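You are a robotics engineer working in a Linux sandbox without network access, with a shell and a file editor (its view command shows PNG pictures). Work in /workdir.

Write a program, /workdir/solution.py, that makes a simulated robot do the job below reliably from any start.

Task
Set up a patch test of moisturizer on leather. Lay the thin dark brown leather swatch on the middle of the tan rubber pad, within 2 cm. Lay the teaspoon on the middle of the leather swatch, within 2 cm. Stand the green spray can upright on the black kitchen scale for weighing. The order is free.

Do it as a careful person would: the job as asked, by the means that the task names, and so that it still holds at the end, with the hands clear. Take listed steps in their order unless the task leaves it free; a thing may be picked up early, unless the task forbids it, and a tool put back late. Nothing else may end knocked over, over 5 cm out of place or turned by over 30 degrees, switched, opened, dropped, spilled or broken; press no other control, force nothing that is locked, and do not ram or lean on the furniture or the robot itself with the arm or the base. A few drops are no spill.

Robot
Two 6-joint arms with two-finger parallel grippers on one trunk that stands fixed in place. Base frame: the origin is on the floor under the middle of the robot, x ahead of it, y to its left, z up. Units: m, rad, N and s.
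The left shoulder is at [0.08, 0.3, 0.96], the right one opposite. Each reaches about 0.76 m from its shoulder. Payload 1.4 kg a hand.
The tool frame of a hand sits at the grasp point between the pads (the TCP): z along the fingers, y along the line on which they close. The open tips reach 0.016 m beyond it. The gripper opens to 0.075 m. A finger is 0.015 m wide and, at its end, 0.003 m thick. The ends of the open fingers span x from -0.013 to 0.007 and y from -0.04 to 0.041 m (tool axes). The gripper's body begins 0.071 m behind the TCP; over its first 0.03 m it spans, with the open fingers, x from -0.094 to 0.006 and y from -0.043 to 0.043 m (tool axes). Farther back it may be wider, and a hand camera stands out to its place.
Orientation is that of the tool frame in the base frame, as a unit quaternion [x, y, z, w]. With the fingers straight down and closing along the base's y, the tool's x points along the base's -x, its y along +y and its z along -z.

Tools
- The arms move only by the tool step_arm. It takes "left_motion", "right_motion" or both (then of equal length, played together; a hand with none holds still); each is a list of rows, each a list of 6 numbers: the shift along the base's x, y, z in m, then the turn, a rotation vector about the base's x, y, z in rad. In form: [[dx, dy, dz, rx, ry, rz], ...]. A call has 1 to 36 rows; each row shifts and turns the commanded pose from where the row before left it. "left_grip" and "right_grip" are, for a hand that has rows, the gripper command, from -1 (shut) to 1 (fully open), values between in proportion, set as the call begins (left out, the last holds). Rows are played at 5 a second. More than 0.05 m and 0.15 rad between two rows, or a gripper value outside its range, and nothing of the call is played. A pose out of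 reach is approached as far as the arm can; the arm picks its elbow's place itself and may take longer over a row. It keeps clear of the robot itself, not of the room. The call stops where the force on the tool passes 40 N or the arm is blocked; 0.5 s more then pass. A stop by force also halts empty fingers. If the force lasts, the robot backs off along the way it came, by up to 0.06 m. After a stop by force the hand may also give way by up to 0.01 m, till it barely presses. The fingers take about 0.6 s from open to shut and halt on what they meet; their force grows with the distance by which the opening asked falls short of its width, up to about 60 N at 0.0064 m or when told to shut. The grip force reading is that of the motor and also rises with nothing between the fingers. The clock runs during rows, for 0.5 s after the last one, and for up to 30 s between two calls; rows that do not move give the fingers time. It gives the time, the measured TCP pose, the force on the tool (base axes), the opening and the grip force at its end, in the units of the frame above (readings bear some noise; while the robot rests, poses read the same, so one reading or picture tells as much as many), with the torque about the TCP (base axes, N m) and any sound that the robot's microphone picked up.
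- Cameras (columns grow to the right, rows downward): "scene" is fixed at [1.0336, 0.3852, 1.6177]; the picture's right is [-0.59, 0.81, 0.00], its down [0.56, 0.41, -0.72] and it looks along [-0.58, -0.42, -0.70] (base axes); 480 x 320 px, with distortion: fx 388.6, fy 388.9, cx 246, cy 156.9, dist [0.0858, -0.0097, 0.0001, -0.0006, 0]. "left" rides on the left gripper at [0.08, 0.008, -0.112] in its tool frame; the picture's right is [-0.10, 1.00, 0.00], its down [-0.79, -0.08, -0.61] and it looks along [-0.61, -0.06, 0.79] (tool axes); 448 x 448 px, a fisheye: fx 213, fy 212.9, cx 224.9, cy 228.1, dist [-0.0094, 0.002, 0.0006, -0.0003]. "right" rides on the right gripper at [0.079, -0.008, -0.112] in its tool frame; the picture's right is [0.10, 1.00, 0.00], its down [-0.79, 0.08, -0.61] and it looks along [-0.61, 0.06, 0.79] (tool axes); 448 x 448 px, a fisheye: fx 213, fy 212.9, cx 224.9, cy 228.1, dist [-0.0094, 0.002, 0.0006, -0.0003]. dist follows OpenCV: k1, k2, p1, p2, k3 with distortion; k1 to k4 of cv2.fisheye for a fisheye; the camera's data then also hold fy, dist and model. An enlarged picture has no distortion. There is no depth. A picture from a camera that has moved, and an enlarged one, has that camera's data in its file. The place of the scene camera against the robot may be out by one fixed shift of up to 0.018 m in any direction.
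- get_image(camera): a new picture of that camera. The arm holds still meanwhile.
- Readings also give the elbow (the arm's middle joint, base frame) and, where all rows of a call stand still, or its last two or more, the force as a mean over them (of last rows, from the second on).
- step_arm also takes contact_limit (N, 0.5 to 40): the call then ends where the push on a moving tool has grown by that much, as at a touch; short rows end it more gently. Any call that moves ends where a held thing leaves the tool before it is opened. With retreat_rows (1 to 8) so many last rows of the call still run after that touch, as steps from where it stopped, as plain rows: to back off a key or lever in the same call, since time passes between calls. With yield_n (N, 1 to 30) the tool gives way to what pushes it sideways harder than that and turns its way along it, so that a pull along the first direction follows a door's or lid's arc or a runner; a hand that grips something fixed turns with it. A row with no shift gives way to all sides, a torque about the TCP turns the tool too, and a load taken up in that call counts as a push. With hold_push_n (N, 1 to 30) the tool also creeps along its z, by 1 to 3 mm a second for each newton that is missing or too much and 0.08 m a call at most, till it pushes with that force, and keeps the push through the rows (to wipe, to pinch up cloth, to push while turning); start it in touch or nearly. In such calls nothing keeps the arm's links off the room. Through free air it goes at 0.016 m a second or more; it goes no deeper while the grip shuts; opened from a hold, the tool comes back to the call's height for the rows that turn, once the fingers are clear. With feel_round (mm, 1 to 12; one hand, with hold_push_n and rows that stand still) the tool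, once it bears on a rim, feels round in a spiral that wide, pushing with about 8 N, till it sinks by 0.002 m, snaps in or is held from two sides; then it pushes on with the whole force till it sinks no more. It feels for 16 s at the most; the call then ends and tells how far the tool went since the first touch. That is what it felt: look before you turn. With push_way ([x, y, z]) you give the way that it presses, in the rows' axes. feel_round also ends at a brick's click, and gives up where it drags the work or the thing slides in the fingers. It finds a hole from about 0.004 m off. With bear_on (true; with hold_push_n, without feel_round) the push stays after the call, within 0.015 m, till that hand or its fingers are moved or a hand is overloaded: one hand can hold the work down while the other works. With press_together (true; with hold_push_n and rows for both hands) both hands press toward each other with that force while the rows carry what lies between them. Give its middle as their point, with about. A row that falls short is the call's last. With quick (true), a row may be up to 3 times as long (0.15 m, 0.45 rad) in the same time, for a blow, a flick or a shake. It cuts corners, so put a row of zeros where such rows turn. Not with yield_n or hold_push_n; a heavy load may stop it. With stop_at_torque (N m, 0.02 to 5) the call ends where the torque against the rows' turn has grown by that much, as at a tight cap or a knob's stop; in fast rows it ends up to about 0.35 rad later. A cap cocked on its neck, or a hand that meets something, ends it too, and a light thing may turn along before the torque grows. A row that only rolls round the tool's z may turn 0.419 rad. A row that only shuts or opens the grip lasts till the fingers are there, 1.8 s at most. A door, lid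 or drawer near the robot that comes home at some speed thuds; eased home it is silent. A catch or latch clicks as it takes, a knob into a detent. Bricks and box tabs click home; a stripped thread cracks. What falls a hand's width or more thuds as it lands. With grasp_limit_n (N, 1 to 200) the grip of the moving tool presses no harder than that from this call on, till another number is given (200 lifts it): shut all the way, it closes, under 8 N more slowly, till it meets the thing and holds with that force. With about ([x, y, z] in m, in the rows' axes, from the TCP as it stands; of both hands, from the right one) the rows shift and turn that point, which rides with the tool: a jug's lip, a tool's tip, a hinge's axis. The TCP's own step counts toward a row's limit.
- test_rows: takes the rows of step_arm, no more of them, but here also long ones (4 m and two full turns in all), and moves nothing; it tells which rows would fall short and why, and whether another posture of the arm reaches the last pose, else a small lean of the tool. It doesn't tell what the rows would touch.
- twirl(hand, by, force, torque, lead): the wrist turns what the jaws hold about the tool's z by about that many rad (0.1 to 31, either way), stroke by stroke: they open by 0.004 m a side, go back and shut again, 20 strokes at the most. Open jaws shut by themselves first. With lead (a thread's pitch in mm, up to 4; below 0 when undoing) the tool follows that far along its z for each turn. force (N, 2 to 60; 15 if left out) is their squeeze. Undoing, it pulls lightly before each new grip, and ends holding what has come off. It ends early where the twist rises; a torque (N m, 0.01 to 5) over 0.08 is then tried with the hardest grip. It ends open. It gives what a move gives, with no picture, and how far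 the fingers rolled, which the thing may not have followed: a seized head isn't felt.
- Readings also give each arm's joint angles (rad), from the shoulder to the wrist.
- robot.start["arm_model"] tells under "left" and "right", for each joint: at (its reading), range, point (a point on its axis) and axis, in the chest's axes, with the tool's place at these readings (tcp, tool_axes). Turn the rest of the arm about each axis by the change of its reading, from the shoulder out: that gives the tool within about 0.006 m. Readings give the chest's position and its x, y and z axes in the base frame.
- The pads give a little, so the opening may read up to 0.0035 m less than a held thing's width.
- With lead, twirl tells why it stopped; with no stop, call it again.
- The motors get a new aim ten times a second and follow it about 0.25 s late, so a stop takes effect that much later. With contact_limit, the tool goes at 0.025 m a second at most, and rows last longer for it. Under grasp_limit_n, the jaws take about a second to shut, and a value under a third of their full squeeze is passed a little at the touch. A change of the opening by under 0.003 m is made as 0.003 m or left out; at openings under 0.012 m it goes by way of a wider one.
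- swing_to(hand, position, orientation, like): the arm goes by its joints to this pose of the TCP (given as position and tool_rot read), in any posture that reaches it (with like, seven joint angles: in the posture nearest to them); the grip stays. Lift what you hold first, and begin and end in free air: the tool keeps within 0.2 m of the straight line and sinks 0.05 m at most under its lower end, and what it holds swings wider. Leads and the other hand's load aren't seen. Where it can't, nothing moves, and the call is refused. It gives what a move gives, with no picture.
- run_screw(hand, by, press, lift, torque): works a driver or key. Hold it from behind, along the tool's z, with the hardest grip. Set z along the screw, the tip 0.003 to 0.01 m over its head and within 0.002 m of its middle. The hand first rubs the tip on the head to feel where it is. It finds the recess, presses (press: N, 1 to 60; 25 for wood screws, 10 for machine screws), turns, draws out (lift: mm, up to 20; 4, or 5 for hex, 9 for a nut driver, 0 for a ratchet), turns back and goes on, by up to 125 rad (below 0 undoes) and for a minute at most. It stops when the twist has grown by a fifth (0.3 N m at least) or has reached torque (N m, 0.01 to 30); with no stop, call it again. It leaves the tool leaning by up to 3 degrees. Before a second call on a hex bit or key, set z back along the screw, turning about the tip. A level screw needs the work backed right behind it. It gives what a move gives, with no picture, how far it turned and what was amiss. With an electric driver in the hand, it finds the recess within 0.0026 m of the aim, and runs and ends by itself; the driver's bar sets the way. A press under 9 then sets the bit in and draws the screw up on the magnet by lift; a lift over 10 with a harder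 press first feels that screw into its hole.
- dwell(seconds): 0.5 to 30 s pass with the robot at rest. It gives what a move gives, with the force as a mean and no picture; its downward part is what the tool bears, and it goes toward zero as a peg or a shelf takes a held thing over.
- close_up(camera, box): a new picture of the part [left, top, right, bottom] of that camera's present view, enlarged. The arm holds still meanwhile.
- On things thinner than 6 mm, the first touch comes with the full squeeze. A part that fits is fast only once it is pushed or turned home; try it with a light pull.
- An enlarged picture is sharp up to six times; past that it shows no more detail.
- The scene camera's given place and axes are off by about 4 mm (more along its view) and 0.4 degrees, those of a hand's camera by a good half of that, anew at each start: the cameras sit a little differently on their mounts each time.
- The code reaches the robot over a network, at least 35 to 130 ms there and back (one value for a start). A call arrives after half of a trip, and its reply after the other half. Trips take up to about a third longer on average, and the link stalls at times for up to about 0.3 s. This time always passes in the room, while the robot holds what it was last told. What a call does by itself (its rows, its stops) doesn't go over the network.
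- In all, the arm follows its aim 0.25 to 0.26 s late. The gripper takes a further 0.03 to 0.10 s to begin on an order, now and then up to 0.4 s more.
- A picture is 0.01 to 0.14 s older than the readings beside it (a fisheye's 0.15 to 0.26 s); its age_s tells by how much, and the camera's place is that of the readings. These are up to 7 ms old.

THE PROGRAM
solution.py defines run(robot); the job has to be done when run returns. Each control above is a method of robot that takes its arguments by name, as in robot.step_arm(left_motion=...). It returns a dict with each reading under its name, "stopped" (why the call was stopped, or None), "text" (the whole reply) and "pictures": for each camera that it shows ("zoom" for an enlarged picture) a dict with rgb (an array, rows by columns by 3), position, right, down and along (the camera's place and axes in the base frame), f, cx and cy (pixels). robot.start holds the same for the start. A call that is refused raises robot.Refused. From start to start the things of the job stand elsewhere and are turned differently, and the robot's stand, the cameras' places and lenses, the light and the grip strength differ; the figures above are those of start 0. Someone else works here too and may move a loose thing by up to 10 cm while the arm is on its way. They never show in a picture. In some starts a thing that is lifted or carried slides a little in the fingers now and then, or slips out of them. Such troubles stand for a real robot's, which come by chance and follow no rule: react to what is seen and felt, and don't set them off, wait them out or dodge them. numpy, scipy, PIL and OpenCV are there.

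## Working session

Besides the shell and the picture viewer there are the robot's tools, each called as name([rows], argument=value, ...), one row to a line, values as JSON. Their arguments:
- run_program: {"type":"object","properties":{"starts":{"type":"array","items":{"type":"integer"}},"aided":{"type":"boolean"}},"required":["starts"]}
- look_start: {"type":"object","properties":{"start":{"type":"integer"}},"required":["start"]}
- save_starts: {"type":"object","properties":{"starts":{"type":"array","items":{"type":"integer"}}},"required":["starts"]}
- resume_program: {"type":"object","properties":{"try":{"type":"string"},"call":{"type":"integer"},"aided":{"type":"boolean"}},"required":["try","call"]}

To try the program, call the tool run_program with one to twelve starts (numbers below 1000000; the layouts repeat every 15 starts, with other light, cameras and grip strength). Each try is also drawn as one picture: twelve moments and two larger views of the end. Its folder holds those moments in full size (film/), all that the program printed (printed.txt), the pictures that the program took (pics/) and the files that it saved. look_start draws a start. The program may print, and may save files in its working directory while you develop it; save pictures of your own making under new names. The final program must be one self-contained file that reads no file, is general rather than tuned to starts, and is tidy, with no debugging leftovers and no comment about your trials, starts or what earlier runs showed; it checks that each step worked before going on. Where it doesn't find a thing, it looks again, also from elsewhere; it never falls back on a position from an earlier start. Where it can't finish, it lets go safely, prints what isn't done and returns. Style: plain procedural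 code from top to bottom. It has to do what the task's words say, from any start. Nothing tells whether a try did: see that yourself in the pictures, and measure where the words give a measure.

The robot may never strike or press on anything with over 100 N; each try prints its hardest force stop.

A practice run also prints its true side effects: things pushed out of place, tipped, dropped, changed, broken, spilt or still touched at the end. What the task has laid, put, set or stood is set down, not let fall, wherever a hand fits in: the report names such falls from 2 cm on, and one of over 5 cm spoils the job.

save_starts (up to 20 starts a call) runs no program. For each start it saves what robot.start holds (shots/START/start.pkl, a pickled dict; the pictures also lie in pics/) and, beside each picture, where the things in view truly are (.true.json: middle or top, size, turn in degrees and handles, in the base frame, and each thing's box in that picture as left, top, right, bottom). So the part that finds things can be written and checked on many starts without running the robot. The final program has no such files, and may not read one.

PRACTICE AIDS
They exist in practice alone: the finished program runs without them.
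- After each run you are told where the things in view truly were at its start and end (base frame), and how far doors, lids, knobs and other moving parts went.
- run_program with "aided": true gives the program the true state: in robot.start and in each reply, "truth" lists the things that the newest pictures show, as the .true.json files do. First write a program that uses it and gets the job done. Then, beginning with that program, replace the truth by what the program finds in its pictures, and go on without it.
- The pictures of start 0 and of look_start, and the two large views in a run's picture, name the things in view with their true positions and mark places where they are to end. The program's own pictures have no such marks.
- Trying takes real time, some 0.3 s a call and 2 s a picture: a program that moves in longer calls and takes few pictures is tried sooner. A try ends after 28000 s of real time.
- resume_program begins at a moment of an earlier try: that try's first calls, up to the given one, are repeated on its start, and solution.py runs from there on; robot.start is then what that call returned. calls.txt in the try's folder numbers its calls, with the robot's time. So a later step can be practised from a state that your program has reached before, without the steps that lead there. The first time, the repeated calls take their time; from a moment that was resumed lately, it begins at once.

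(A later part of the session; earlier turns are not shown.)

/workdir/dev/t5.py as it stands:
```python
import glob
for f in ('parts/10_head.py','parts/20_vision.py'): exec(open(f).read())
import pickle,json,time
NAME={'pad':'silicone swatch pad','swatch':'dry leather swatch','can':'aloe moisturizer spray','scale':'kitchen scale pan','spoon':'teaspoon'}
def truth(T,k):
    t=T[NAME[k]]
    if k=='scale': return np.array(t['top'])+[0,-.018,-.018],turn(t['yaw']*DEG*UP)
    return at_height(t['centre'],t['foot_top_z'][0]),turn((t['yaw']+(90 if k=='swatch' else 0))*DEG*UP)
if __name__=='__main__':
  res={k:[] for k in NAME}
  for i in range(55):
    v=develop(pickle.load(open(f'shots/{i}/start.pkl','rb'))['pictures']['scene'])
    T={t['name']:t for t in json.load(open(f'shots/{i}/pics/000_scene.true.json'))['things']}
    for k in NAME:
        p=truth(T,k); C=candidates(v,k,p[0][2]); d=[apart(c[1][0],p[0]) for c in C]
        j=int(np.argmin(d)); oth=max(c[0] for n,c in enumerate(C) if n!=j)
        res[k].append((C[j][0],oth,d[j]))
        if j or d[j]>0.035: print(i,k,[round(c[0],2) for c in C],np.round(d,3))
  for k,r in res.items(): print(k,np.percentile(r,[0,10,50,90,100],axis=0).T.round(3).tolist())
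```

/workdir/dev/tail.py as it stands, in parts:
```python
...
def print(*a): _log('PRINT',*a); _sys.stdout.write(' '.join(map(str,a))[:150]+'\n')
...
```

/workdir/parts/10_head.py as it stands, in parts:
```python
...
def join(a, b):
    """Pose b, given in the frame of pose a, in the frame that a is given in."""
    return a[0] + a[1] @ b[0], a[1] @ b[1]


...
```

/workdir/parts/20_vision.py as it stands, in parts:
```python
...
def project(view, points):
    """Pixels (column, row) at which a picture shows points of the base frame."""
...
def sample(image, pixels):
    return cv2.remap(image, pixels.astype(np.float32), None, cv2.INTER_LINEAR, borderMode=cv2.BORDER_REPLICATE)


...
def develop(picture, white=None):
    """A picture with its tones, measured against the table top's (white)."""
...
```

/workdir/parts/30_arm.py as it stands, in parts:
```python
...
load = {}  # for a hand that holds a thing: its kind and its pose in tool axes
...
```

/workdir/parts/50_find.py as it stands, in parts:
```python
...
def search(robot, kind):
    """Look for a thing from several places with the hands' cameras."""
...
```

View /workdir/start0/pics/000_scene.png

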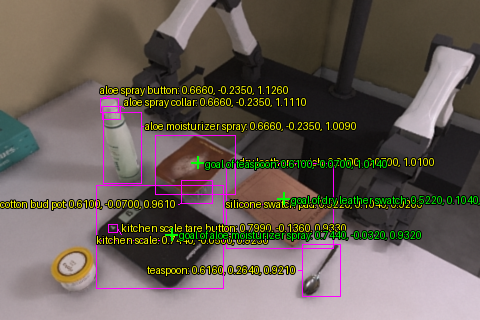

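```bash
cd /workdir && cat dev/lg.sh dev/fits.py dev/mont.py dev/tab.py dev/t8.py; ls runs/010_start4; cut -c1-220 runs/010_start4/log.txt | sed -n 1,140p
```

```text
#!/bin/bash
# lg.sh run from_call to_call
awk -v a=$2 -v b=$3 '/^c[0-9]+ /{n=substr($1,2)+0} n>=a&&n<=b' /workdir/runs/$1/log.txt | grep -v ">measure " | sed 's/bring>//; s/ z=[0-9.]*//; s/ t[0-9.]* / /' | cut -c1-${4:-170}
import sys,glob,pickle
for f in ('parts/10_head.py','parts/20_vision.py'): exec(open('/workdir/'+f).read())
ims=[]; H=400
for a in sys.argv[1:]:
    run,ids=a.split(':'); F=pickle.load(open(f'/workdir/runs/{run}/fits.pkl','rb'))
    for i in ([n for n,f in enumerate(F) if f['view'].get('model') and f['spread'][0]>.01] if ids=='hand' else map(int,ids.split(','))):
        f=F[i]; v=f['view']; im=v['rgb'][...,::-1].copy()
        for k,g in f['things'].items():
            for p,c in ((g,(0,0,255)),(join(f['change'],g),(0,255,0))):
                for u in project(v,outline(v,k,p,70)[0]): cv2.circle(im,(int(round(u[0])),int(round(u[1]))),0,c,-1)
        im=im[:H]; im=cv2.copyMakeBorder(im,0,H-im.shape[0],0,480-im.shape[1],0)
        cv2.putText(im,f"{run[-7:]} #{i} "+' '.join(f'{k[:4]} {q:.2f}' for k,q in f['shares'].items()),(4,14),0,.45,(0,255,255),1); ims.append(im)
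c=min(3,len(ims))
while len(ims)%c: ims.append(ims[0]*0)
cv2.imwrite('/workdir/dev/m.png',np.vstack([np.hstack(ims[i:i+c]) for i in range(0,len(ims),c)]))
import sys, cv2, numpy as np
# usage: mont.py out cols scale files...
out,cols,sc=sys.argv[1],int(sys.argv[2]),float(sys.argv[3])
ims=[cv2.imread(f) for f in sys.argv[4:]]
H=max(i.shape[0] for i in ims);W=max(i.shape[1] for i in ims)
rows=(len(ims)+cols-1)//cols
M=np.zeros((rows*H,cols*W,3),np.uint8)
for k,i in enumerate(ims):
    M[k//cols*H:k//cols*H+i.shape[0],k%cols*W:k%cols*W+i.shape[1]]=i
    cv2.putText(M,sys.argv[4+k].split('/')[-1][:-4],(k%cols*W+4,k//cols*H+14),0,0.45,(0,255,255),1)
cv2.imwrite(out,cv2.resize(M,None,fx=sc,fy=sc,interpolation=cv2.INTER_AREA if sc<1 else cv2.INTER_CUBIC))
import pickle, json, sys, numpy as np
for i in map(int,sys.argv[1:]):
    d=pickle.load(open(f'shots/{i}/start.pkl','rb'))
    T={}
    for c in ['scene','left','right']:
        for t in json.load(open(f'shots/{i}/pics/000_{c}.true.json'))['things']: T[t['name']]=t
    print('==',i,'chest',d['chest position'],'L',d['left_position'],'R',d['right_position'],'cam',d['pictures']['scene']['position'],d['pictures']['scene']['f'], d['pictures']['left']['f'])
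    for n,t in T.items():
        if 'size' in t: print('   ',n,t.get('centre',t.get('top')),t['size'],t['yaw'],t.get('foot_top_z'),t.get('handles',''))
import sys; sys.path.insert(0,'dev')
from t5 import *
for f in ('parts/30_arm.py','parts/40_plan.py'): exec(open(f).read())
np.set_printoptions(precision=3,suppress=True,linewidth=150)
def setq(h,q):
    p=posture(h,np.array(q))[0]; reading[h+'_position']=p[0]; reading[h+'_tool_rot']=Rotation.from_matrix(p[1]).as_quat(); reading[h+'_joint angles']=[0]*7
for i in range(15):
    T={t['name']:t for t in json.load(open(f'shots/{i}/pics/000_scene.true.json'))['things']}
    for h in BASE: bias[h]=(np.zeros(3),np.eye(3)); setq(h,[0.5 if h=='left' else -0.2,-0.35,1.75,1.2,0,0])
    for k in NAME: world[k]=truth(T,k)
    world['pot']=(at_height(world['swatch'][0],TABLE),np.eye(3)); t0=time.time(); s=f'{i}: '
    try:
        h,g=plan_swatch_grip(); w,y=plan_swatch_laying(h,inverse(g)); P=swatch_laying(inverse(g),y)[0]
        s+=f"sw {h} {g[0][:2]} yaw {heading(g[1][:,2])/DEG:.0f} cam{'L' if np.cross(g[1][:,2],g[1][:,0])[2]>0 else 'R'} lay {heading(P[1][:,2])/DEG:.0f} w{w:.3f} |"
        world['swatch']=(at_height(world['pad'][0],PAD_TOP),turn(y*UP))
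        h,g=plan_can_grip(); G=join(world['can'],g); w,P=plan_can_standing(h,inverse(g),moved(G,.04*UP)); P=join(P,g)
        s+=f" can {h} yaw {heading(G[1][:,2])/DEG:.0f} pitch {-np.arcsin(G[1][2,2])/DEG:.0f} put {(P[0]-scale_pan())[:2]} {heading(P[1][:,2])/DEG:.0f} w{w:.3f} clr {clearance(arm_balls(h,joints(h,P),OPEN),obstacles(h,('can','scale'))):.3f} slack {slack(joints(h,P)):.3f}|"
        world['can']=join(P,inverse(g))
        h,g=plan_spoon_grip(); w,P=plan_spoon_laying(h,inverse(g),join(world['spoon'],g)[1]); P=spoon_laying(inverse(g),P)
        s+=f" spoon {h} pitch {-np.arcsin(g[1][2,2])/DEG:.0f} put {heading(P[1][:,2])/DEG:.0f} w{w:.3f}"
    except Setback as e: s+=str(e)
    print(s,f'{time.time()-t0:.1f}s')
calls.txt
film
film.png
fits.pkl
log.txt
pics
printed.txt
solution.py
c1 t2.0 park>travel l n7 d=[-4 47 46] p=[302 348 1079] z=1.0794 F=[0.5, -0.2, -0.5] gap=0.0749/0.0 
    TRUE swatch [0.46, -0.12, 1.01] -90.0 0 [1.009, 1.011]
    TRUE pad [0.429, 0.117, 0.92] -73.0 0 [0.914, 0.926]
    TRUE spoon [0.523, 0.321, 0.921] 0.0 0 [0.914, 0.928]
    TRUE can [0.449, -0.313, 1.009] -124.0 0 [0.914, 1.105]
    TRUE scale [0.68, -0.105, 0.932] 0.0 None None
    TRUE pot [0.46, -0.12, 0.961] -90.0 0 [0.914, 1.009]
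c2 t4.1 park>travel r n8 d=[66 114 45] p=[302 -350 1080] z=1.0805 F=[0.2, -1.5, 2.4] gap=0.0749/0.1 
  fit#0 zoom survey>find>measure pad=1.00 at [416 92 904] d=[-5 -4 -8] rot=[ 0.   0.  -0.4]
  fit#1 zoom survey>find>measure scale=0.97 at [668 -160 899] d=[-5 -11 -14] rot=[0.  0.  0.4]
  fit#2 zoom survey>find>measure swatch=1.00 at [446 -151 998] d=[-6 -9 -10] rot=[0.  0.  0.4]
  fit#3 zoom survey>find>measure swatch=0.87 at [446 -152 997] d=[-1 -1 -1] rot=[ 0.   0.  -0.6]
  fit#4 zoom survey>find>measure can=0.86 at [448 -321 923] d=[1 4 6] rot=[0.  0.  1.4]
  fit#5 zoom survey>find>measure spoon=1.00 at [513 300 908] d=[-3 -2 -7] rot=[0.  0.  0.2]
c9 t15.0 bring>take_swatch>travel l n20 d=[42 -402 -19] p=[345 -52 1064] z=1.0638 F=[0.2, 1.0, 1.7] gap=0.0/44.9 
  fit#6 zoom take_swatch>confirm>measure swatch=1.00 at [447 -150 999] d=[-6 -11 -10] rot=[ 0.   0.  -0.1]
  fit#7 zoom take_swatch>confirm>measure swatch=0.87 at [446 -152 997] d=[-1 -2 -2] rot=[ 0.   0.  -0.4]
  fit#8 hand bring>take_swatch>locate_hand pad=0.93 scale=0.44 swatch=0.58 can=0.85 spoon=0.62 at [218 -16 1067] d=[9 30 11] rot=[-2.6  0.4 -1.6]
  fit#9 hand bring>take_swatch>locate_hand swatch=0.44 at [459 -118 1022] d=[-0 0 -0] rot=[-0.1 -0.   0.1]
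c12 t17.4 bring>take_swatch>move l n5 d=[15 18 -43] p=[351 -62 1010] z=1.0211 F=[-0.8, -0.6, 1.7] gap=0.0598/0.1 
  fit#10 zoom take_swatch>confirm>measure swatch=1.00 at [446 -150 998] d=[-6 -11 -11] rot=[ 0.   0.  -0.1]
  fit#11 zoom take_swatch>confirm>measure swatch=0.87 at [445 -152 996] d=[-1 -2 -2] rot=[ 0.   0.  -0.4]
c14 t19.5 bring>take_swatch>move l n6 d=[40 -30 -0] p=[389 -89 1009] z=1.0197 F=[-2.8, 3.1, 0.9] gap=0.0598/0.0 
c15 t20.4 bring>take_swatch>move l n2 d=[2 -2 1] p=[392 -91 1008] z=1.0190 F=[-2.1, 2.3, 0.6] gap=0.0598/0.0 
c16 t21.4 bring>take_swatch>move l n2 d=[-0 0 2] p=[392 -91 1007] z=1.0185 F=[-2.2, 0.1, -0.6] gap=0.0598/0.1 
  fit#12 zoom take_swatch>confirm>measure swatch=0.90 at [447 -148 1000] d=[-5 -9 -9] rot=[ 0.   0.  -0.3]
  fit#13 zoom take_swatch>confirm>measure swatch=0.80 at [446 -151 997] d=[-1 -3 -2] rot=[ 0.   0.  -0.1]
c18 t24.0 bring>take_swatch>grip l n7 d=[0 0 0] p=[392 -92 1007] z=1.0184 F=[-1.83, 1.16, -0.59] gap=0.0011/58.3 
    TRUE swatch [0.46, -0.12, 1.01] -90.0 0 [1.009, 1.012]
    TRUE pot [0.46, -0.12, 0.962] -90.0 0 [0.914, 1.009]
c19 t25.4 take_swatch>grip>move l n4 d=[0 0 40] p=[393 -93 1039] z=1.0496 F=[2.4, -2.3, -1.1] gap=0.0011/57.8 
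    TRUE swatch [0.461, -0.121, 1.038] -90.0 2 [1.034, 1.042]
c20 t26.4 take_swatch>grip>move l n2 d=[-1 1 9] p=[392 -92 1045] z=1.0558 F=[1.0, -0.4, -2.2] gap=0.0011/58.3 
    TRUE swatch [0.461, -0.12, 1.046] -90.0 1 [1.043, 1.048]
c21 t32.3 bring>lay_swatch>travel l n25 d=[-27 236 -36] p=[368 144 1023] z=1.0339 F=[2.4, 0.0, -0.2] gap=0.0011/58.2 
    TRUE swatch [0.435, 0.117, 1.014] -91.0 12 [0.993, 1.035]
c22 t33.3 lay_swatch>travel>move l n2 d=[-3 -0 -14] p=[365 145 1011] z=1.0225 F=[-0.5, -1.1, 2.6] gap=0.0011/58.2 
    TRUE swatch [0.431, 0.117, 1.0] -92.0 13 [0.977, 1.024]
  fit#14 zoom lay_swatch>confirm>measure pad=0.68 at [419 94 909] d=[-3 -4 -5] rot=[0.  0.  0.4]
  fit#15 hand bring>lay_swatch>locate_hand pad=0.93 scale=0.54 spoon=0.40 at [238 144 1020] d=[8 -8 -11] rot=[ 0.5 -0.8  0.8]
  fit#16 hand bring>lay_swatch>locate_hand pad=0.87 at [432 94 905] d=[0 -0 -0] rot=[ 0.1  0.1 -0.2]
  fit#17 zoom bring>lay_swatch>see_load swatch=0.80 at [426 102 1004] d=[11 -2 -0] rot=[ 1.4 -0.6  0.2]
c26 t36.1 bring>lay_swatch>move l n7 d=[-2 -5 -42] p=[353 147 976] z=0.9774 F=[0.0, 1.0, 1.9] gap=0.0011/57.7 
    TRUE swatch [0.428, 0.114, 0.955] -92.0 14 [0.931, 0.979]
c27 t37.2 bring>lay_swatch>move l n2 d=[2 -1 3] p=[355 146 978] z=0.9801 F=[-0.1, 0.6, -1.9] gap=0.0011/57.5 
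    TRUE swatch [0.431, 0.114, 0.958] -91.0 13 [0.935, 0.981]
  fit#18 zoom lay_swatch>confirm>measure pad=0.66 at [419 95 910] d=[-3 -3 -4] rot=[0.  0.  0.2]
  fit#19 zoom bring>lay_swatch>see_load swatch=0.80 at [426 99 962] d=[2 1 -0] rot=[ 0.1 -0.3  0.2]
c30 t38.7 bring>lay_swatch>move l n3 d=[-2 -1 -14] p=[355 146 967] z=0.9688 F=[0.8, 2.0, 2.7] gap=0.0011/58.2 
    TRUE swatch [0.431, 0.114, 0.947] -91.0 13 [0.923, 0.97]
c31 t39.7 bring>lay_swatch>move l n2 d=[-1 -1 -3] p=[355 145 965] z=0.9668 F=[-0.2, 0.9, 3.6] gap=0.0011/58.3 
    TRUE swatch [0.431, 0.112, 0.946] -91.0 13 [0.923, 0.968]
  fit#20 zoom lay_swatch>confirm>measure pad=0.74 at [418 93 907] d=[-4 -5 -7] rot=[0.  0.  0.1]
c33 t42.2 bring>lay_swatch>move l n9 d=[-8 6 -17] p=[345 148 948] z=0.9500 F=[0.1, -1.1, -0.6] gap=0.0238/0.0 
    TRUE swatch [0.428, 0.113, 0.932] -89.0 4 [0.925, 0.939]
c34 t44.4 bring>lay_swatch>move l n8 d=[-36 35 -0] p=[312 184 945] z=0.9467 F=[3.1, -0.2, -0.8] gap=0.0241/0.1 
    TRUE swatch [0.428, 0.114, 0.927] -90.0 0 [0.926, 0.928]
c35 t46.1 bring>lay_swatch>move l n6 d=[-2 -1 63] p=[307 183 1003] z=1.0047 F=[-0.3, -1.6, -2.6] gap=0.0241/0.1 
c36 t49.8 park>travel l n15 d=[-20 147 75] p=[285 329 1080] z=1.0817 F=[-4.5, 0.4, -5.5] gap=0.0241/0.0 
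  fit#21 zoom survey>find>measure pad=0.98 at [417 92 905] d=[-5 -6 -9] rot=[0. 0. 0.]
  fit#22 zoom survey>find>measure scale=0.96 at [668 -159 899] d=[-5 -14 -15] rot=[0. 0. 0.]
  fit#23 zoom survey>find>measure swatch=0.92 at [415 88 915] d=[-7 -10 -11] rot=[0.  0.  0.4]
  fit#24 zoom survey>find>measure swatch=0.80 at [414 87 913] d=[-1 -1 -1] rot=[ 0.   0.  -0.7]
  fit#25 zoom survey>find>measure can=0.87 at [446 -327 919] d=[3 6 5] rot=[0.  0.  1.2]
  fit#26 zoom survey>find>measure spoon=1.00 at [513 300 908] d=[-3 -3 -6] rot=[0. 0. 0.]
c43 t55.4 bring>take_can>travel r n10 d=[41 25 -28] p=[342 -324 1052] z=1.0520 F=[2.3, -2.1, 3.9] gap=0.0749/0.2 
  fit#27 hand bring>take_can>locate_hand scale=0.68 can=0.73 at [218 -305 1017] d=[5 14 11] rot=[1.5 0.7 3. ]
  fit#28 hand bring>take_can>locate_hand can=0.70 at [444 -305 919] d=[-2 0 -3] rot=[0. 0. 0.]
c45 t57.3 bring>take_can>move r n5 d=[49 15 -14] p=[385 -330 1026] z=1.0317 F=[-2.6, -0.6, -2.7] gap=0.0749/0.0 
c46 t58.3 bring>take_can>move r n2 d=[3 1 6] p=[389 -328 1033] z=1.0388 F=[-2.1, -1.4, -1.8] gap=0.0749/0.1 
  fit#29 hand bring>take_can>locate_hand scale=0.39 can=0.86 at [258 -320 986] d=[-1 4 -1] rot=[ 0.5 -0.4 -0.7]
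  fit#30 hand bring>take_can>locate_hand can=0.73 at [441 -331 913] d=[-1 0 -1] rot=[0. 0. 0.]
c48 t59.6 bring>take_can>move r n2 d=[7 0 -2] p=[397 -330 1032] z=1.0369 F=[-1.1, -1.7, -1.3] gap=0.0749/0.0 
c49 t61.4 bring>take_can>move r n6 d=[45 -3 -0] p=[442 -333 1032] z=1.0364 F=[-3.0, 0.5, -1.4] gap=0.0749/0.1 
  fit#31 hand bring>take_can>locate_hand scale=0.32 can=0.75 at [313 -325 985] d=[0 2 -0] rot=[ 0.1  0.  -0.4]
  fit#32 hand bring>take_can>locate_hand can=0.69 at [443 -332 913] d=[-0 0 -1] rot=[ 0.1 -0.   0. ]
c51 t63.9 bring>take_can>grip r n7 d=[0 0 0] p=[442 -334 1033] z=1.0368 F=[-2.8, 0.38, -0.3] gap=0.0511/58.3 
    TRUE can [0.449, -0.312, 1.01] -124.0 0 [0.914, 1.105]
c52 t65.2 take_can>grip>move r n4 d=[0 0 40] p=[439 -334 1052] z=1.0552 F=[-0.1, 1.2, -4.9] gap=0.0511/57.7 
    TRUE can [0.444, -0.311, 1.027] -123.0 4 [0.929, 1.125]
c53 t67.2 take_can>grip>move r n3 d=[3 -0 22] p=[445 -333 1088] z=1.0915 F=[-0.7, 0.0, -0.2] gap=0.04/57.7 stopped in row 3 (right hand): the held thing left the tool; the commanded pose is now the measured one stopped i
    TRUE can [0.433, -0.309, 1.011] -130.0 4 [0.913, 1.109]
PRINT the right arm was stopped: stopped in row 3 (right hand): the held thing left the tool; the commanded pose is now the measured one
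c54 t70.8 park>travel r n15 d=[-145 -38 -12] p=[298 -371 1070] z=1.0733 F=[-1.0, 1.2, 0.5] gap=0.0403/58.0 
    TRUE can [0.251, -0.336, 1.024] -134.0 26 [0.922, 1.125]
    TRUE can [0.252, -0.336, 1.024] -134.0 26 [0.922, 1.125]
  fit#33 zoom survey>find>measure pad=0.98 at [417 92 905] d=[-5 -6 -9] rot=[0. 0. 0.]
  fit#34 zoom survey>find>measure scale=0.96 at [668 -160 899] d=[-5 -14 -15] rot=[ 0.  0. -0.]
  fit#35 zoom survey>find>measure swatch=0.91 at [416 89 916] d=[-6 -7 -10] rot=[ 0.   0.  -0.1]
  fit#36 zoom survey>find>measure swatch=0.76 at [415 88 915] d=[-0 -0 -1] rot=[ 0.   0.  -0.7]
  fit#37 zoom survey>find>measure spoon=0.99 at [513 301 908] d=[-3 -3 -6] rot=[ 0.  0. -0.]
c60 t77.2 bring>take_can>travel r n14 d=[45 46 -18] p=[345 -327 1059] z=1.0628 F=[-0.3, 0.9, 1.5] gap=0.0749/0.0  heard: thud
    TRUE can [0.243, -0.356, 0.026] -81.0 90 [-0.009, 0.062]
c61 t78.2 take_can>travel>move r n2 d=[-2 2 -7] p=[343 -325 1053] z=1.0569 F=[1.1, -0.7, 2.7] gap=0.0749/0.1 
PRINT the can is out of the right hand's sight
c63 t81.8 park>travel r n14 d=[-43 -46 23] p=[300 -369 1072] z=1.0759 F=[-2.3, 1.4, -3.6] gap=0.0749/0.1 
  fit#38 zoom survey>find>measure pad=0.98 at [417 92 905] d=[-5 -6 -9] rot=[ 0.  0. -0.]
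  fit#39 zoom survey>find>measure scale=0.97 at [668 -159 899] d=[-5 -14 -15] rot=[0. 0. 0.]
  fit#40 zoom survey>find>measure swatch=0.91 at [416 89 916] d=[-5 -7 -10] rot=[0.  0.  0.1]
  fit#41 zoom survey>find>measure swatch=0.77 at [415 88 915] d=[-1 -1 -1] rot=[ 0.   0.  -0.6]
  fit#42 zoom survey>find>measure spoon=0.99 at [513 301 908] d=[-3 -3 -6] rot=[ 0.  0. -0.]
c69 t88.2 bring>take_can>travel r n14 d=[43 45 -20] p=[342 -326 1056] z=1.0591 F=[-0.1, -0.3, 1.8] gap=0.0749/0.0 
PRINT the can is out of the right hand's sight
c71 t92.2 park>travel r n15 d=[-43 -46 20] p=[300 -372 1073] z=1.0764 F=[-0.5, 1.4, -1.7] gap=0.0749/0.0 
  fit#43 zoom survey>find>measure pad=0.98 at [417 92 905] d=[-5 -6 -9] rot=[0. 0. 0.]
  fit#44 zoom survey>find>measure scale=0.97 at [668 -159 899] d=[-5 -14 -15] rot=[0. 0. 0.]
  fit#45 zoom survey>find>measure swatch=0.92 at [416 89 916] d=[-6 -7 -10] rot=[ 0.   0.  -0.1]
  fit#46 zoom survey>find>measure swatch=0.77 at [416 88 915] d=[-0 -0 -0] rot=[ 0.   0.  -0.6]
  fit#47 zoom survey>find>measure spoon=1.00 at [513 301 908] d=[-3 -3 -6] rot=[ 0.  0. -0.]
c77 t98.7 bring>take_can>travel r n14 d=[43 47 -21] p=[342 -325 1054] z=1.0578 F=[0.9, -1.2, 2.1] gap=0.0749/0.1 
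PRINT the can is out of the right hand's sight
c79 t102.4 park>travel r n14 d=[-43 -47 22] p=[300 -372 1074] z=1.0775 F=[-1.7, 1.8, -2.7] gap=0.0749/0.1 
  fit#48 zoom survey>find>measure pad=0.98 at [417 92 905] d=[-5 -6 -9] rot=[ 0.  0. -0.]
  fit#49 zoom survey>find>measure scale=0.97 at [668 -159 899] d=[-5 -14 -15] rot=[0. 0. 0.]
  fit#50 zoom survey>find>measure swatch=0.92 at [416 89 916] d=[-6 -7 -10] rot=[ 0.  0. -0.]
  fit#51 zoom survey>find>measure swatch=0.78 at [415 88 915] d=[-1 -1 -1] rot=[ 0.   0.  -0.6]
  fit#52 zoom survey>find>measure spoon=1.00 at [513 301 908] d=[-3 -3 -6] rot=[ 0.  0. -0.]
c85 t108.7 bring>take_can>travel r n14 d=[43 47 -22] p=[343 -325 1055] z=1.0582 F=[0.6, -1.8, 2.2] gap=0.0749/0.1 
PRINT the can is out of the right hand's sight
c87 t112.4 park>travel r n14 d=[-43 -47 21] p=[300 -370 1073] z=1.0761 F=[-1.5, 2.0, -3.5] gap=0.0749/0.1 
  fit#53 zoom survey>find>measure pad=0.98 at [417 92 905] d=[-5 -6 -9] rot=[0. 0. 0.]
  fit#54 zoom survey>find>measure scale=0.97 at [668 -159 899] d=[-5 -14 -15] rot=[ 0.  0. -0.]
  fit#55 zoom survey>find>measure swatch=0.90 at [416 89 916] d=[-6 -7 -10] rot=[0.  0.  0.1]
  fit#56 zoom survey>find>measure swatch=0.75 at [416 88 915] d=[-0 -0 -0] rot=[ 0.   0.  -0.7]
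  fit#57 zoom survey>find>measure spoon=1.00 at [513 301 908] d=[-3 -3 -6] rot=[0. 0. 0.]
c93 t118.6 bring>take_can>travel r n14 d=[42 46 -21] p=[342 -325 1055] z=1.0587 F=[-0.3, -1.5, 0.2] gap=0.0749/0.1 
PRINT the can is out of the right hand's sight
c95 t122.5 park>travel r n15 d=[-42 -46 21] p=[300 -371 1073] z=1.0762 F=[-2.2, 1.4, -3.5] gap=0.0749/0.0 
  fit#58 zoom survey>find>measure pad=0.98 at [417 92 905] d=[-5 -6 -9] rot=[ 0.  0. -0.]
  fit#59 zoom survey>find>measure scale=0.97 at [668 -159 899] d=[-5 -14 -15] rot=[0. 0. 0.]
  fit#60 zoom survey>find>measure swatch=0.90 at [417 89 917] d=[-5 -6 -9] rot=[ 0.   0.  -0.1]
  fit#61 zoom survey>find>measure swatch=0.79 at [416 89 916] d=[-1 -1 -1] rot=[ 0.   0.  -0.6]
  fit#62 zoom survey>find>measure spoon=0.99 at [513 301 908] d=[-3 -3 -6] rot=[0. 0. 0.]
c101 t128.7 bring>take_can>travel r n14 d=[42 47 -21] p=[343 -326 1055] z=1.0582 F=[0.5, -1.1, 2.7] gap=0.0749/0.0 
PRINT the can is out of the right hand's sight
PRINT Not done: can, spoon
bias {'left': '[-16 -20 -2]', 'right': '[-2 -23 -3]'}
```

```bash
cd /workdir && dev/lg.sh 010_start9 0 1 200; dev/lg.sh 010_start9 15 40 230 | head -40; echo ======; grep -v ">measure" runs/010_start8/log.txt | sed -n '1,8p' | cut -c1-150;  grep -n "survey.*scale\|bias\|PRINT" runs/010_start8/log.txt | cut -c1-150 | sed -n '1,4p;$p'
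```

```text
c1 move l n5 d=[0 0 116] p=[292 377 996] F=[-0.5, -0.3, -2.3] gap=0.075/0.0 
    TRUE swatch [0.51, -0.07, 1.01] -90.0 0 [1.009, 1.011]
    TRUE pad [0.512, 0.235, 0.92] -67.0 0 [0.914, 0.926]
    TRUE spoon [0.44, 0.449, 0.921] 0.0 0 [0.914, 0.928]
    TRUE can [0.569, -0.302, 1.009] -76.0 0 [0.914, 1.105]
    TRUE scale [0.73, 0.011, 0.932] 0.0 None None
    TRUE pot [0.51, -0.07, 0.961] -90.0 0 [0.914, 1.009]
c16 take_swatch>move l n6 d=[40 -29 -0] p=[452 -29 1013] F=[-3.3, 2.7, 1.8] gap=0.06/0.2 
c17 take_swatch>move l n2 d=[2 0 -3] p=[455 -29 1008] F=[-2.7, 1.8, 0.2] gap=0.06/0.0 
c19 take_swatch>grip l n7 d=[0 0 0] p=[455 -29 1010] F=[-2.06, 1.27, 0.7] gap=0.001/57.1 
    TRUE swatch [0.51, -0.07, 1.011] -90.0 1 [1.008, 1.013]
    TRUE pot [0.51, -0.07, 0.962] -90.0 0 [0.914, 1.009]
c20 take_swatch>grip>move l n4 d=[0 0 40] p=[456 -30 1036] F=[0.0, 0.0, -2.7] gap=0.001/57.0 
    TRUE swatch [0.511, -0.071, 1.033] -90.0 3 [1.026, 1.039]
c21 take_swatch>grip>move l n2 d=[-1 1 14] p=[455 -28 1049] F=[0.7, -2.2, -2.5] gap=0.001/57.1 
    TRUE swatch [0.51, -0.07, 1.048] -90.0 2 [1.044, 1.051]
c22 lay_swatch>travel l n21 d=[-6 278 -38] p=[449 249 1024] F=[-0.2, 0.0, 1.9] gap=0.0/40.6 stopped in row 21 (left hand): the held thing left the tool; the commanded pose is now the measured one stopped in row 21 (left hand): the
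    TRUE swatch [0.532, 0.223, 0.927] -68.0 0 [0.926, 0.928]
c23 withdraw l n3 d=[0 0 0] p=[448 249 1024] F=[-0.13, 0.09, -0.01] gap=0.024/0.0 
c24 withdraw>move l n7 d=[-60 20 33] p=[390 269 1060] F=[1.9, -1.5, 1.0] gap=0.024/0.0 
PRINT the swatch has slipped out of the left hand
c25 park>travel l n21 d=[-90 77 20] p=[298 346 1076] F=[-1.1, -1.7, -3.3] gap=0.024/0.0 
PRINT Not done: swatch, can, spoon
bias {'left': '[-2 -4 0]', 'right': '[0 0 0]'}
======
c1 t1.6 move l n5 d=[0 0 113] p=[397 304 996] z=0.9965 F=[-2.7, 0.5, -2.8] gap=0.0749/0.0 
    TRUE swatch [0.61, -0.17, 1.01] -90.0 0 [1.009, 1.011]
    TRUE pad [0.558, 0.035, 0.92] 111.0 0 [0.914, 0.926]
    TRUE spoon [0.609, 0.298, 0.921] 0.0 0 [0.914, 0.928]
    TRUE can [0.57, -0.382, 1.009] 98.0 0 [0.914, 1.105]
    TRUE scale [0.83, -0.163, 0.932] 0.0 None None
    TRUE pot [0.61, -0.17, 0.961] -90.0 0 [0.914, 1.009]
c2 t3.1 move r n5 d=[0 0 115] p=[397 -302 997] z=0.9966 F=[-3.6, 0.1, -2.2] gap=0.0749/0.0 
12:  fit#1 zoom survey>find>measure scale=0.69 at [848 -190 907] d=[-2 -10 -7] rot=[ 0.  0. -0.]
64:  fit#26 zoom survey>find>measure scale=0.68 at [848 -191 907] d=[-1 -9 -7] rot=[0. 0. 0.]
69:PRINT no way to take the can to the scale
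71:  fit#32 zoom survey>find>measure scale=0.68 at [848 -191 907] d=[-1 -9 -7] rot=[0. 0. 0.]
113:bias {'left': '[5 -3 2]', 'right': '[0 0 0]'}
```

```bash
cd /workdir && grep -n "spoon" runs/009_start0/log.txt | grep -v "fit#" | cut -c1-210 | sed -n 1,70p; python3 dev/t8.py 2>&1 | tail -15 | cut -c1-260
```

```text
4:    TRUE spoon [0.616, 0.264, 0.921] 0.0 0 [0.914, 0.928]
122:c81 t94.7 bring>take_spoon>travel l n11 d=[288 -85 -87] p=[594 269 993] z=1.0020 F=[-8.3, 1.7, -3.7] gap=0.0451/0.0 
123:c82 t95.6 take_spoon>travel>move l n2 d=[-1 -1 -7] p=[592 268 980] z=0.9896 F=[7.0, -1.5, 2.9] gap=0.0451/0.1 
126:c84 t98.1 bring>take_spoon>move l n7 d=[23 -3 -34] p=[608 267 956] z=0.9605 F=[-5.1, 0.1, -1.3] gap=0.0451/0.0 
129:c86 t99.5 bring>take_spoon>lower l n2 d=[0 1 -8] p=[607 267 943] z=0.9461 F=[4.1, 0.1, 1.2] gap=0.0451/0.0 
130:c87 t100.4 bring>take_spoon>lower l n2 d=[1 1 -4] p=[607 267 936] z=0.9395 F=[10.5, -1.0, 2.5] gap=0.0451/0.2 
131:c88 t101.4 bring>take_spoon>lower l n2 d=[0 0 -4] p=[608 267 934] z=0.9372 F=[7.8, -0.1, 4.2] gap=0.0451/0.0 
132:c89 t102.3 bring>take_spoon>lower l n2 d=[0 0 -4] p=[608 267 934] z=0.9370 F=[7.1, 0.0, 3.9] gap=0.0451/0.1 
133:c90 t103.3 bring>take_spoon>lower l n2 d=[0 0 -4] p=[608 267 933] z=0.9367 F=[5.5, -1.0, 3.9] gap=0.0451/0.0 
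136:c92 t105.5 bring>take_spoon>grip l n5 d=[0 0 0] p=[608 265 933] z=0.9367 F=[-1.97, -0.04, 0.81] gap=0.0048/60.1 
137:    TRUE spoon [0.616, 0.26, 0.921] 3.0 20 [0.909, 0.934]
138:c93 t107.4 take_spoon>grip>move l n4 d=[0 0 40] p=[607 265 972] z=0.9764 F=[4.1, -0.8, 1.7] gap=0.0/46.6 stopped in row 4 (left hand): the held thing left the tool; the commanded pose is now the measured on
139:    TRUE spoon [0.605, 0.25, 0.921] 12.0 18 [0.91, 0.933]
142:PRINT the spoon has slipped out of the left hand
150:c103 t117.2 bring>take_spoon>travel l n11 d=[285 -108 -89] p=[575 246 988] z=0.9924 F=[-5.1, 0.6, -2.3] gap=0.0451/0.1 
151:c104 t118.2 take_spoon>travel>move l n2 d=[6 1 -3] p=[585 246 986] z=0.9901 F=[-7.8, 1.6, -3.9] gap=0.0451/0.2 
154:c106 t120.4 bring>take_spoon>move l n6 d=[12 4 -32] p=[596 250 955] z=0.9610 F=[1.3, -0.5, 2.3] gap=0.0451/0.0 
157:c108 t121.8 bring>take_spoon>lower l n2 d=[-0 1 -8] p=[596 249 939] z=0.9448 F=[6.3, -1.0, 1.8] gap=0.0451/0.1 
158:c109 t122.8 bring>take_spoon>lower l n2 d=[-0 1 -4] p=[597 249 934] z=0.9405 F=[3.6, -1.2, 1.4] gap=0.0451/0.0 
159:c110 t123.7 bring>take_spoon>lower l n2 d=[-0 1 -4] p=[597 249 931] z=0.9372 F=[6.5, -2.0, 2.9] gap=0.0451/0.1 
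160:c111 t124.7 bring>take_spoon>lower l n2 d=[0 0 -4] p=[597 249 931] z=0.9368 F=[6.5, -1.4, 5.4] gap=0.0451/0.1 
161:c112 t125.6 bring>take_spoon>lower l n2 d=[0 0 -4] p=[597 249 930] z=0.9365 F=[5.7, -1.8, 4.5] gap=0.0451/0.2 
162:c113 t126.6 bring>take_spoon>lower l n2 d=[0 0 -4] p=[597 249 930] z=0.9361 F=[4.7, -0.8, 5.6] gap=0.0449/0.0 
165:c115 t129.0 bring>take_spoon>grip l n5 d=[0 0 0] p=[602 245 931] z=0.9359 F=[3.61, -1.42, 3.88] gap=0.0022/60.1 
166:    TRUE spoon [0.608, 0.245, 0.926] 18.0 94 [0.904, 0.948]
167:c116 t130.3 take_spoon>grip>move l n4 d=[0 0 40] p=[596 247 964] z=0.9688 F=[-8.5, 0.4, -2.9] gap=0.0017/59.7 
168:    TRUE spoon [0.602, 0.248, 0.952] 19.0 97 [0.913, 0.991]
169:c117 t131.3 take_spoon>grip>move l n2 d=[6 -2 7] p=[602 247 969] z=0.9739 F=[-7.7, 0.2, -3.5] gap=0.0017/60.0 
170:    TRUE spoon [0.607, 0.247, 0.956] 19.0 97 [0.916, 0.995]
172:c119 t133.2 bring>lay_spoon>travel l n17 d=[-83 -143 11] p=[565 203 1018] z=1.0230 F=[-5.5, 1.7, -2.2] gap=0.0/45.9 stopped in row 6 (left hand): the held thing left the tool; the commanded pose is now the 
173:    TRUE spoon [0.546, 0.214, 0.927] 28.0 11 [0.909, 0.945]
178:PRINT the spoon has slipped out of the left hand
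186:c131 t144.6 bring>take_spoon>travel l n10 d=[172 -167 -92] p=[467 187 989] z=0.9938 F=[-5.0, 1.6, -2.1] gap=0.0451/0.1 
190:PRINT the left hand does not see the spoon where it should be
199:c142 t156.4 bring>take_spoon>travel l n10 d=[237 -142 -93] p=[531 207 991] z=0.9965 F=[-7.7, 2.5, -3.9] gap=0.0451/0.0 
202:c144 t158.9 bring>take_spoon>move l n7 d=[10 1 -42] p=[541 215 956] z=0.9582 F=[-2.6, -0.3, 0.3] gap=0.0451/0.0 
205:c146 t160.3 bring>take_spoon>lower l n2 d=[-0 1 -8] p=[541 211 946] z=0.9472 F=[6.2, -2.9, 4.4] gap=0.0451/0.0 
206:c147 t161.2 bring>take_spoon>lower l n2 d=[-0 1 -4] p=[541 211 946] z=0.9467 F=[4.6, -2.0, 5.6] gap=0.0451/0.1 
207:c148 t162.2 bring>take_spoon>lower l n2 d=[-0 1 -4] p=[541 212 945] z=0.9461 F=[4.7, -2.0, 5.6] gap=0.0451/0.0 
208:c149 t163.2 bring>take_spoon>lower l n2 d=[-0 1 -4] p=[541 212 945] z=0.9457 F=[5.0, -3.8, 6.9] gap=0.0449/0.1 
209:c150 t164.1 bring>take_spoon>lower l n2 d=[-0 1 -4] p=[541 212 945] z=0.9457 F=[3.2, -2.5, 8.4] gap=0.0449/0.1 
210:c151 t165.1 bring>take_spoon>lower l n2 d=[-0 1 -4] p=[541 212 944] z=0.9452 F=[3.6, -3.6, 10.8] gap=0.0449/0.0 
211:c152 t166.0 bring>take_spoon>lower l n2 d=[-0 1 -4] p=[541 212 944] z=0.9449 F=[2.1, -2.0, 9.8] gap=0.0449/0.0 
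212:c153 t167.0 bring>take_spoon>lower l n2 d=[-0 1 -4] p=[541 212 943] z=0.9446 F=[2.6, -3.4, 10.3] gap=0.0449/0.1 
213:c154 t167.9 bring>take_spoon>lower l n2 d=[-0 1 -4] p=[541 213 943] z=0.9441 F=[3.2, -2.7, 12.4] gap=0.0449/0.1 
214:c155 t168.9 bring>take_spoon>lower l n2 d=[-0 1 -4] p=[541 213 943] z=0.9437 F=[0.1, -2.3, 12.5] gap=0.0449/0.0 
215:c156 t169.8 bring>take_spoon>lower l n2 d=[-0 1 -4] p=[541 213 942] z=0.9434 F=[0.6, -3.2, 15.0] gap=0.0449/0.0 
218:c158 t172.2 bring>take_spoon>grip l n5 d=[0 0 0] p=[548 203 945] z=0.9438 F=[0.6, -3.32, 12.34] gap=0.0019/60.0 
221:    TRUE spoon [0.554, 0.202, 0.93] 33.0 89 [0.913, 0.946]
222:c159 t173.6 take_spoon>grip>move l n4 d=[0 0 40] p=[537 219 947] z=0.9457 F=[-12.4, 3.1, -3.2] gap=0.0017/59.8 
223:    TRUE spoon [0.542, 0.219, 0.931] 35.0 94 [0.912, 0.949]
224:c160 t174.9 take_spoon>grip>move l n4 d=[11 -15 38] p=[550 210 979] z=0.9780 F=[-3.8, 0.9, -1.7] gap=0.0017/59.0 
225:    TRUE spoon [0.556, 0.214, 0.962] 34.0 91 [0.947, 0.976]
226:c161 t175.9 take_spoon>grip>move l n2 d=[-2 -7 6] p=[549 203 979] z=0.9778 F=[4.1, -0.7, 0.7] gap=0.0017/59.5 
227:    TRUE spoon [0.555, 0.205, 0.961] 34.0 90 [0.946, 0.975]
229:c163 t178.8 bring>lay_spoon>travel l n11 d=[-29 -91 14] p=[519 111 1005] z=1.0046 F=[-6.9, 2.7, -3.5] gap=0.0017/58.9 
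230:    TRUE spoon [0.525, 0.114, 0.988] 0.0 87 [0.966, 1.009]
231:c164 t179.8 lay_spoon>travel>move l n2 d=[1 1 -13] p=[519 110 993] z=0.9917 F=[2.9, -0.9, 1.1] gap=0.0017/58.8 
232:    TRUE spoon [0.526, 0.114, 0.975] -1.0 87 [0.952, 0.997]
236:c167 t182.2 bring>lay_spoon>move l n6 d=[-7 -4 -14] p=[516 114 967] z=0.9682 F=[10.3, -3.3, 1.2] gap=0.0017/58.6 
237:    TRUE spoon [0.52, 0.11, 0.95] 4.0 86 [0.934, 0.965]
238:c168 t183.4 bring>lay_spoon>move l n3 d=[-0 -0 10] p=[515 114 975] z=0.9766 F=[-2.3, 2.3, -2.6] gap=0.0017/59.9 
239:    TRUE spoon [0.519, 0.109, 0.958] 4.0 86 [0.942, 0.975]
240:c169 t184.4 bring>lay_spoon>lower l n2 d=[0 0 -4] p=[515 114 974] z=0.9754 F=[5.8, -2.4, 1.5] gap=0.0017/58.9 
241:    TRUE spoon [0.52, 0.109, 0.957] 5.0 86 [0.94, 0.974]
242:c170 t185.3 bring>lay_spoon>lower l n2 d=[0 0 -4] p=[516 114 972] z=0.9738 F=[4.7, -0.9, 1.6] gap=0.0017/59.2 
243:    TRUE spoon [0.52, 0.109, 0.956] 5.0 86 [0.939, 0.973]
244:c171 t186.3 bring>lay_spoon>lower l n2 d=[0 0 -4] p=[515 114 968] z=0.9694 F=[4.0, -1.1, 1.2] gap=0.0017/59.1 
245:    TRUE spoon [0.519, 0.109, 0.952] 5.0 86 [0.934, 0.969]
246:c172 t187.2 bring>lay_spoon>lower l n2 d=[0 0 -4] p=[516 114 964] z=0.9657 F=[2.7, -0.9, 1.1] gap=0.0017/58.8 
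0: sw left [-0.061  0.041] yaw -34 camR lay -13 w0.021 | can right yaw 6 pitch 4 put [-0.02  -0.016] 51 w0.007 clr 0.027 slack 0.012| spoon left pitch 55 put -10 w0.024 1.2s
1: sw left [-0.057  0.049] yaw -41 camR lay -21 w0.022 | can right yaw -6 pitch 4 put [-0.01  -0.032] 33 w0.000 clr 0.031 slack 0.009| spoon left pitch 50 put -10 w0.024 1.0s
2: sw left [-0.061  0.045] yaw -36 camR lay -24 w0.023 | can right yaw 2 pitch 16 put [0. 0.] 15 w0.025 clr 0.047 slack 0.068| spoon left pitch 65 put -10 w0.024 2.2s
3: sw right [-0.061 -0.039] yaw 33 camR lay 41 w0.024 | can right yaw 3 pitch 4 put [-0.01  -0.032] 42 w0.004 clr 0.030 slack 0.013| spoon left pitch 65 put -20 w0.025 1.2s
4: sw left [-0.061  0.045] yaw -36 camR lay -36 w0.021 | can right yaw -2 pitch 16 put [0. 0.] 25 w0.024 clr 0.051 slack 0.058| spoon left pitch 70 put -30 w0.025 2.4s
5: sw right [-0.052 -0.05 ] yaw 44 camL lay 41 w0.023 | can right yaw -5 pitch 16 put [0. 0.] 35 w0.023 clr 0.031 slack 0.076| spoon left pitch 70 put -30 w0.025 1.9s
6: sw left [-0.061  0.045] yaw -36 camR lay -39 w0.019 | can right yaw 1 pitch 4 put [0. 0.] 18 w0.025 clr 0.043 slack 0.058| spoon left pitch 70 put -30 w0.025 2.3s
7: sw left [-0.061  0.044] yaw -36 camR lay -37 w0.023 | can right yaw -13 pitch 4 put [-0.04  0.  ] 1 w-0.012 clr 0.043 slack 0.010| spoon left pitch 45 put -30 w0.024 0.6s
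8: sw left [-0.057  0.049] yaw -41 camR lay -18 w0.024 | can right yaw -9 pitch -0 put [-0.04  -0.016] 24 w-0.002 clr 0.035 slack 0.012| spoon left pitch 50 put -10 w0.023 0.6s
9: sw left [-0.06   0.049] yaw -39 camL lay -18 w0.024 | can right yaw -0 pitch 4 put [-0.01  0.  ] 40 w0.014 clr 0.043 slack 0.013| spoon left pitch 70 put 0 w0.025 1.3s
10: sw left [-0.061  0.041] yaw -34 camL lay -31 w0.024 | can right yaw 4 pitch 4 put [-0.02  -0.032] 42 w0.001 clr 0.031 slack 0.011| spoon left pitch 65 put -20 w0.025 0.9s
11: sw left [-0.057  0.049] yaw -41 camL lay -29 w0.023 | can right yaw 2 pitch 4 put [-0.02  -0.032] 33 w-0.003 clr 0.033 slack 0.006| spoon left pitch 60 put -20 w0.025 1.0s
12: sw left [-0.061  0.041] yaw -34 camR lay -1 w0.022 | can right yaw -3 pitch 4 put [-0.02  -0.032] 42 w0.002 clr 0.030 slack 0.013| spoon left pitch 60 put 10 w0.024 1.0s
13: sw left [-0.053  0.049] yaw -43 camR lay -32 w0.022 | can right yaw 17 pitch 16 put [0. 0.] 21 w0.025 clr 0.048 slack 0.048| spoon left pitch 70 put -20 w0.025 2.9s
14: sw left [-0.053  0.049] yaw -42 camR lay -27 w0.023 | can right yaw -23 pitch 16 put [0. 0.] 21 w0.023 clr 0.057 slack 0.077| spoon left pitch 65 put -20 w0.023 1.9s
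```

```bash
cd /workdir && cat dev/t10.py; python3 - <<'E'
import pickle,cv2,numpy as np
for f in ('parts/10_head.py','parts/20_vision.py'): exec(open(f).read())
ims=[]
for run in ['010_start1','010_start4','010_start5','010_start6','010_start7','010_start10']:
    F=pickle.load(open(f'runs/{run}/fits.pkl','rb'))
    f=[f for f in F if 'take_swatch>locate_hand' in f['who']][0]
    im=f['view']['rgb'][90:270,135:315,::-1]
    ims.append(cv2.resize(im,None,fx=2,fy=2,interpolation=cv2.INTER_CUBIC))
cv2.imwrite('dev/m.png',np.vstack([np.hstack(ims[:3]),np.hstack(ims[3:])]))
E
```

```text
import pickle,json,glob
for f in ('parts/10_head.py','parts/20_vision.py'): exec(open('/workdir/'+f).read())
ims=[]
for s,i in ((1,61),(5,53),(6,58),(7,63),(10,50)):
    F=pickle.load(open(f'runs/010_start{s}/fits.pkl','rb')); f=F[i]; v=f['view']
    # tool pose from nominal camera mount
    C=np.array([v['right'],v['down'],v['along']]).T
    M=np.array([[-0.10,1.0,0],[-.79,-.08,-.61],[-.61,-.06,.79]]).T; u,_,w=np.linalg.svd(M); M=u@w
    R=C@M.T; p=v['position']-R@[0.08,0.008,-0.112]
    im=cv2.resize(v['rgb'][130:270,155:295,::-1],None,fx=4,fy=4,interpolation=cv2.INTER_CUBIC)
    def dot(P,c):
        for u in project(v,P): cv2.circle(im,(int((u[0]-155+.5)*4),int((u[1]-130+.5)*4)),1,c,-1)
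    dot(np.array([[0.007,y,z] for y in (-.014,0,.014) for z in (0,0.008,0.016)])@R.T+p,(0,0,255))
    dot(outline(v,'spoon',join(f['change'],f['things']['spoon']),70)[0],(0,255,0))
    ims.append(im)
ims.append(ims[0]*0)
cv2.imwrite('dev/m.png',np.vstack([np.hstack(ims[:3]),np.hstack(ims[3:])]))
```

View /workdir/dev/m.png

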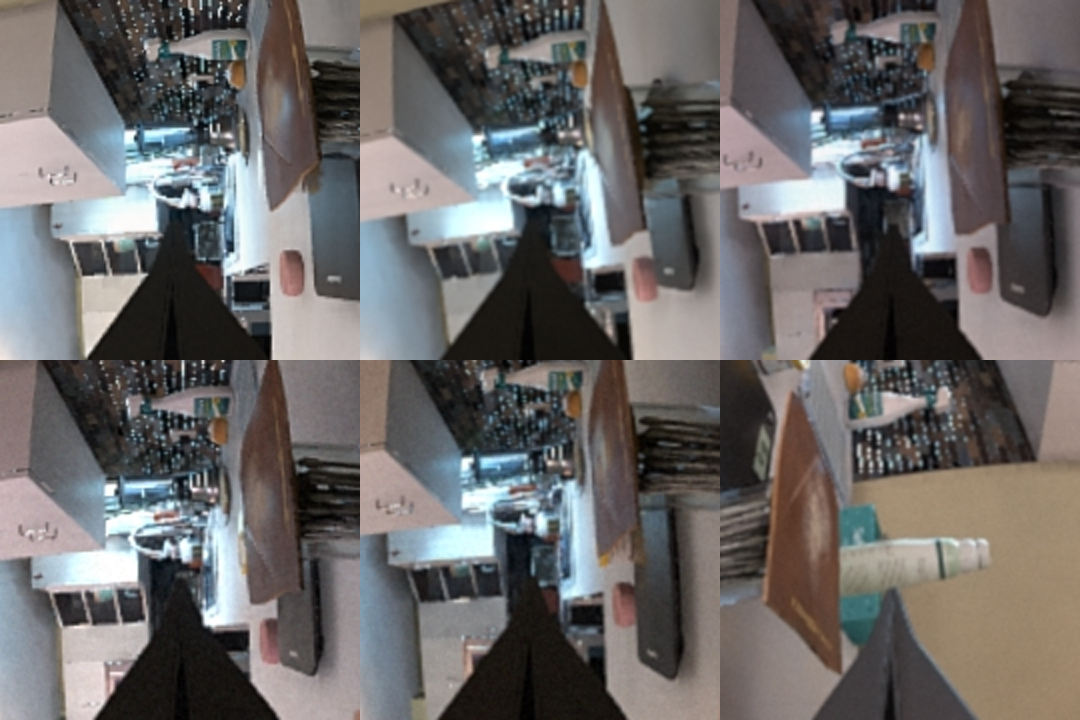

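```bash
cd /workdir && cat > dev/t11.py <<'E'
import pickle,json,glob,re
for f in ('parts/10_head.py','parts/20_vision.py'): exec(open('/workdir/'+f).read())
np.set_printoptions(precision=2,suppress=True,linewidth=200)
for s,i in ((1,61),(5,53),(6,58),(7,63),(10,50)):
    F=pickle.load(open(f'runs/010_start{s}/fits.pkl','rb')); f=F[i]; v=develop(f['view'],f['view']['white'])
    C=np.array([v['right'],v['down'],v['along']]).T
    M=np.array([[-0.10,1.0,0],[-.79,-.08,-.61],[-.61,-.06,.79]]).T; u,_,w=np.linalg.svd(M); M=u@w
    R=C@M.T; p=v['position']-R@[0.08,0.008,-0.112]
    shifts=np.linspace(-.006,.006,49)
    def tone(y,x):
        P=np.array([[(x,y+d,z) for z in np.linspace(-0.008,0.012,12)] for d in shifts])
        return sample(v['tone'],project(v,P@R.T+p))[...,0].mean(1)
    out=[]
    for x in (-0.005,):
        st=[tone(sd*(.014-.001),x)-tone(sd*(.014+.001),x) for sd in (1,-1)]
        out.append((shifts[st[0].argmax()]*1e3,shifts[st[1].argmax()]*1e3,st[0].max(),st[1].max()))
    sp=join(f['change'],f['things']['spoon']); a=(R.T@(sp[0]+sp[1]@[-0.004,0,0.009]-p))
    print(s,np.array(out).ravel(),'handle in tool',a*1e3,'tool y',R[:,1])
    L=open(f'runs/010_start{s}/log.txt').read().split('\n')
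    k=max(n for n,l in enumerate(L) if 'take_spoon>grip ' in l)
    print('   ',[l for l in L[:k] if 'TRUE spoon' in l][-1],L[k+1], re.search(r'p=\[.*?\]',L[k])[0],re.search(r'p=\[.*?\]',[l for l in L[:k] if l.startswith('c')][-1])[0])
E
python3 dev/t11.py
```

```text
1 [-2.   -0.25  0.8   0.79] handle in tool [-0.29  1.77 10.22] tool y [-0.07  1.   -0.01]
        TRUE spoon [0.528, 0.259, 0.921] 3.0 0 [0.914, 0.928]     TRUE spoon [0.529, 0.256, 0.921] 4.0 14 [0.911, 0.932] p=[524 268 930] p=[523 268 931]
5 [-2.   -0.25  0.51  0.33] handle in tool [-1.09  0.66 12.93] tool y [-0.    1.    0.01]
        TRUE spoon [0.438, 0.38, 0.921] 0.0 0 [0.914, 0.928]     TRUE spoon [0.439, 0.376, 0.921] 2.0 18 [0.91, 0.933] p=[442 364 935] p=[442 365 934]
6 [0.5  2.   0.64 0.36] handle in tool [-2.2   1.45 13.14] tool y [ 0.04  1.   -0.  ]
        TRUE spoon [0.39, 0.298, 0.921] 0.0 18 [0.91, 0.933]     TRUE spoon [0.39, 0.295, 0.921] 1.0 19 [0.909, 0.933] p=[385 283 935] p=[385 283 933]
7 [-2.   -1.5   0.98  0.93] handle in tool [-1.83 -0.7  13.71] tool y [ 0.04  1.   -0.02]
        TRUE spoon [0.582, 0.209, 0.921] -5.0 13 [0.911, 0.932]     TRUE spoon [0.582, 0.207, 0.921] -4.0 2 [0.913, 0.929] p=[554 228 930] p=[553 227 930]
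10 [-1.   -1.5   0.72  0.36] handle in tool [-3.63  1.53  5.53] tool y [-0.01  1.   -0.01]
        TRUE spoon [0.522, 0.234, 0.921] 0.0 0 [0.914, 0.928]     TRUE spoon [0.522, 0.232, 0.921] 2.0 12 [0.911, 0.931] p=[524 244 926] p=[525 243 927]
```

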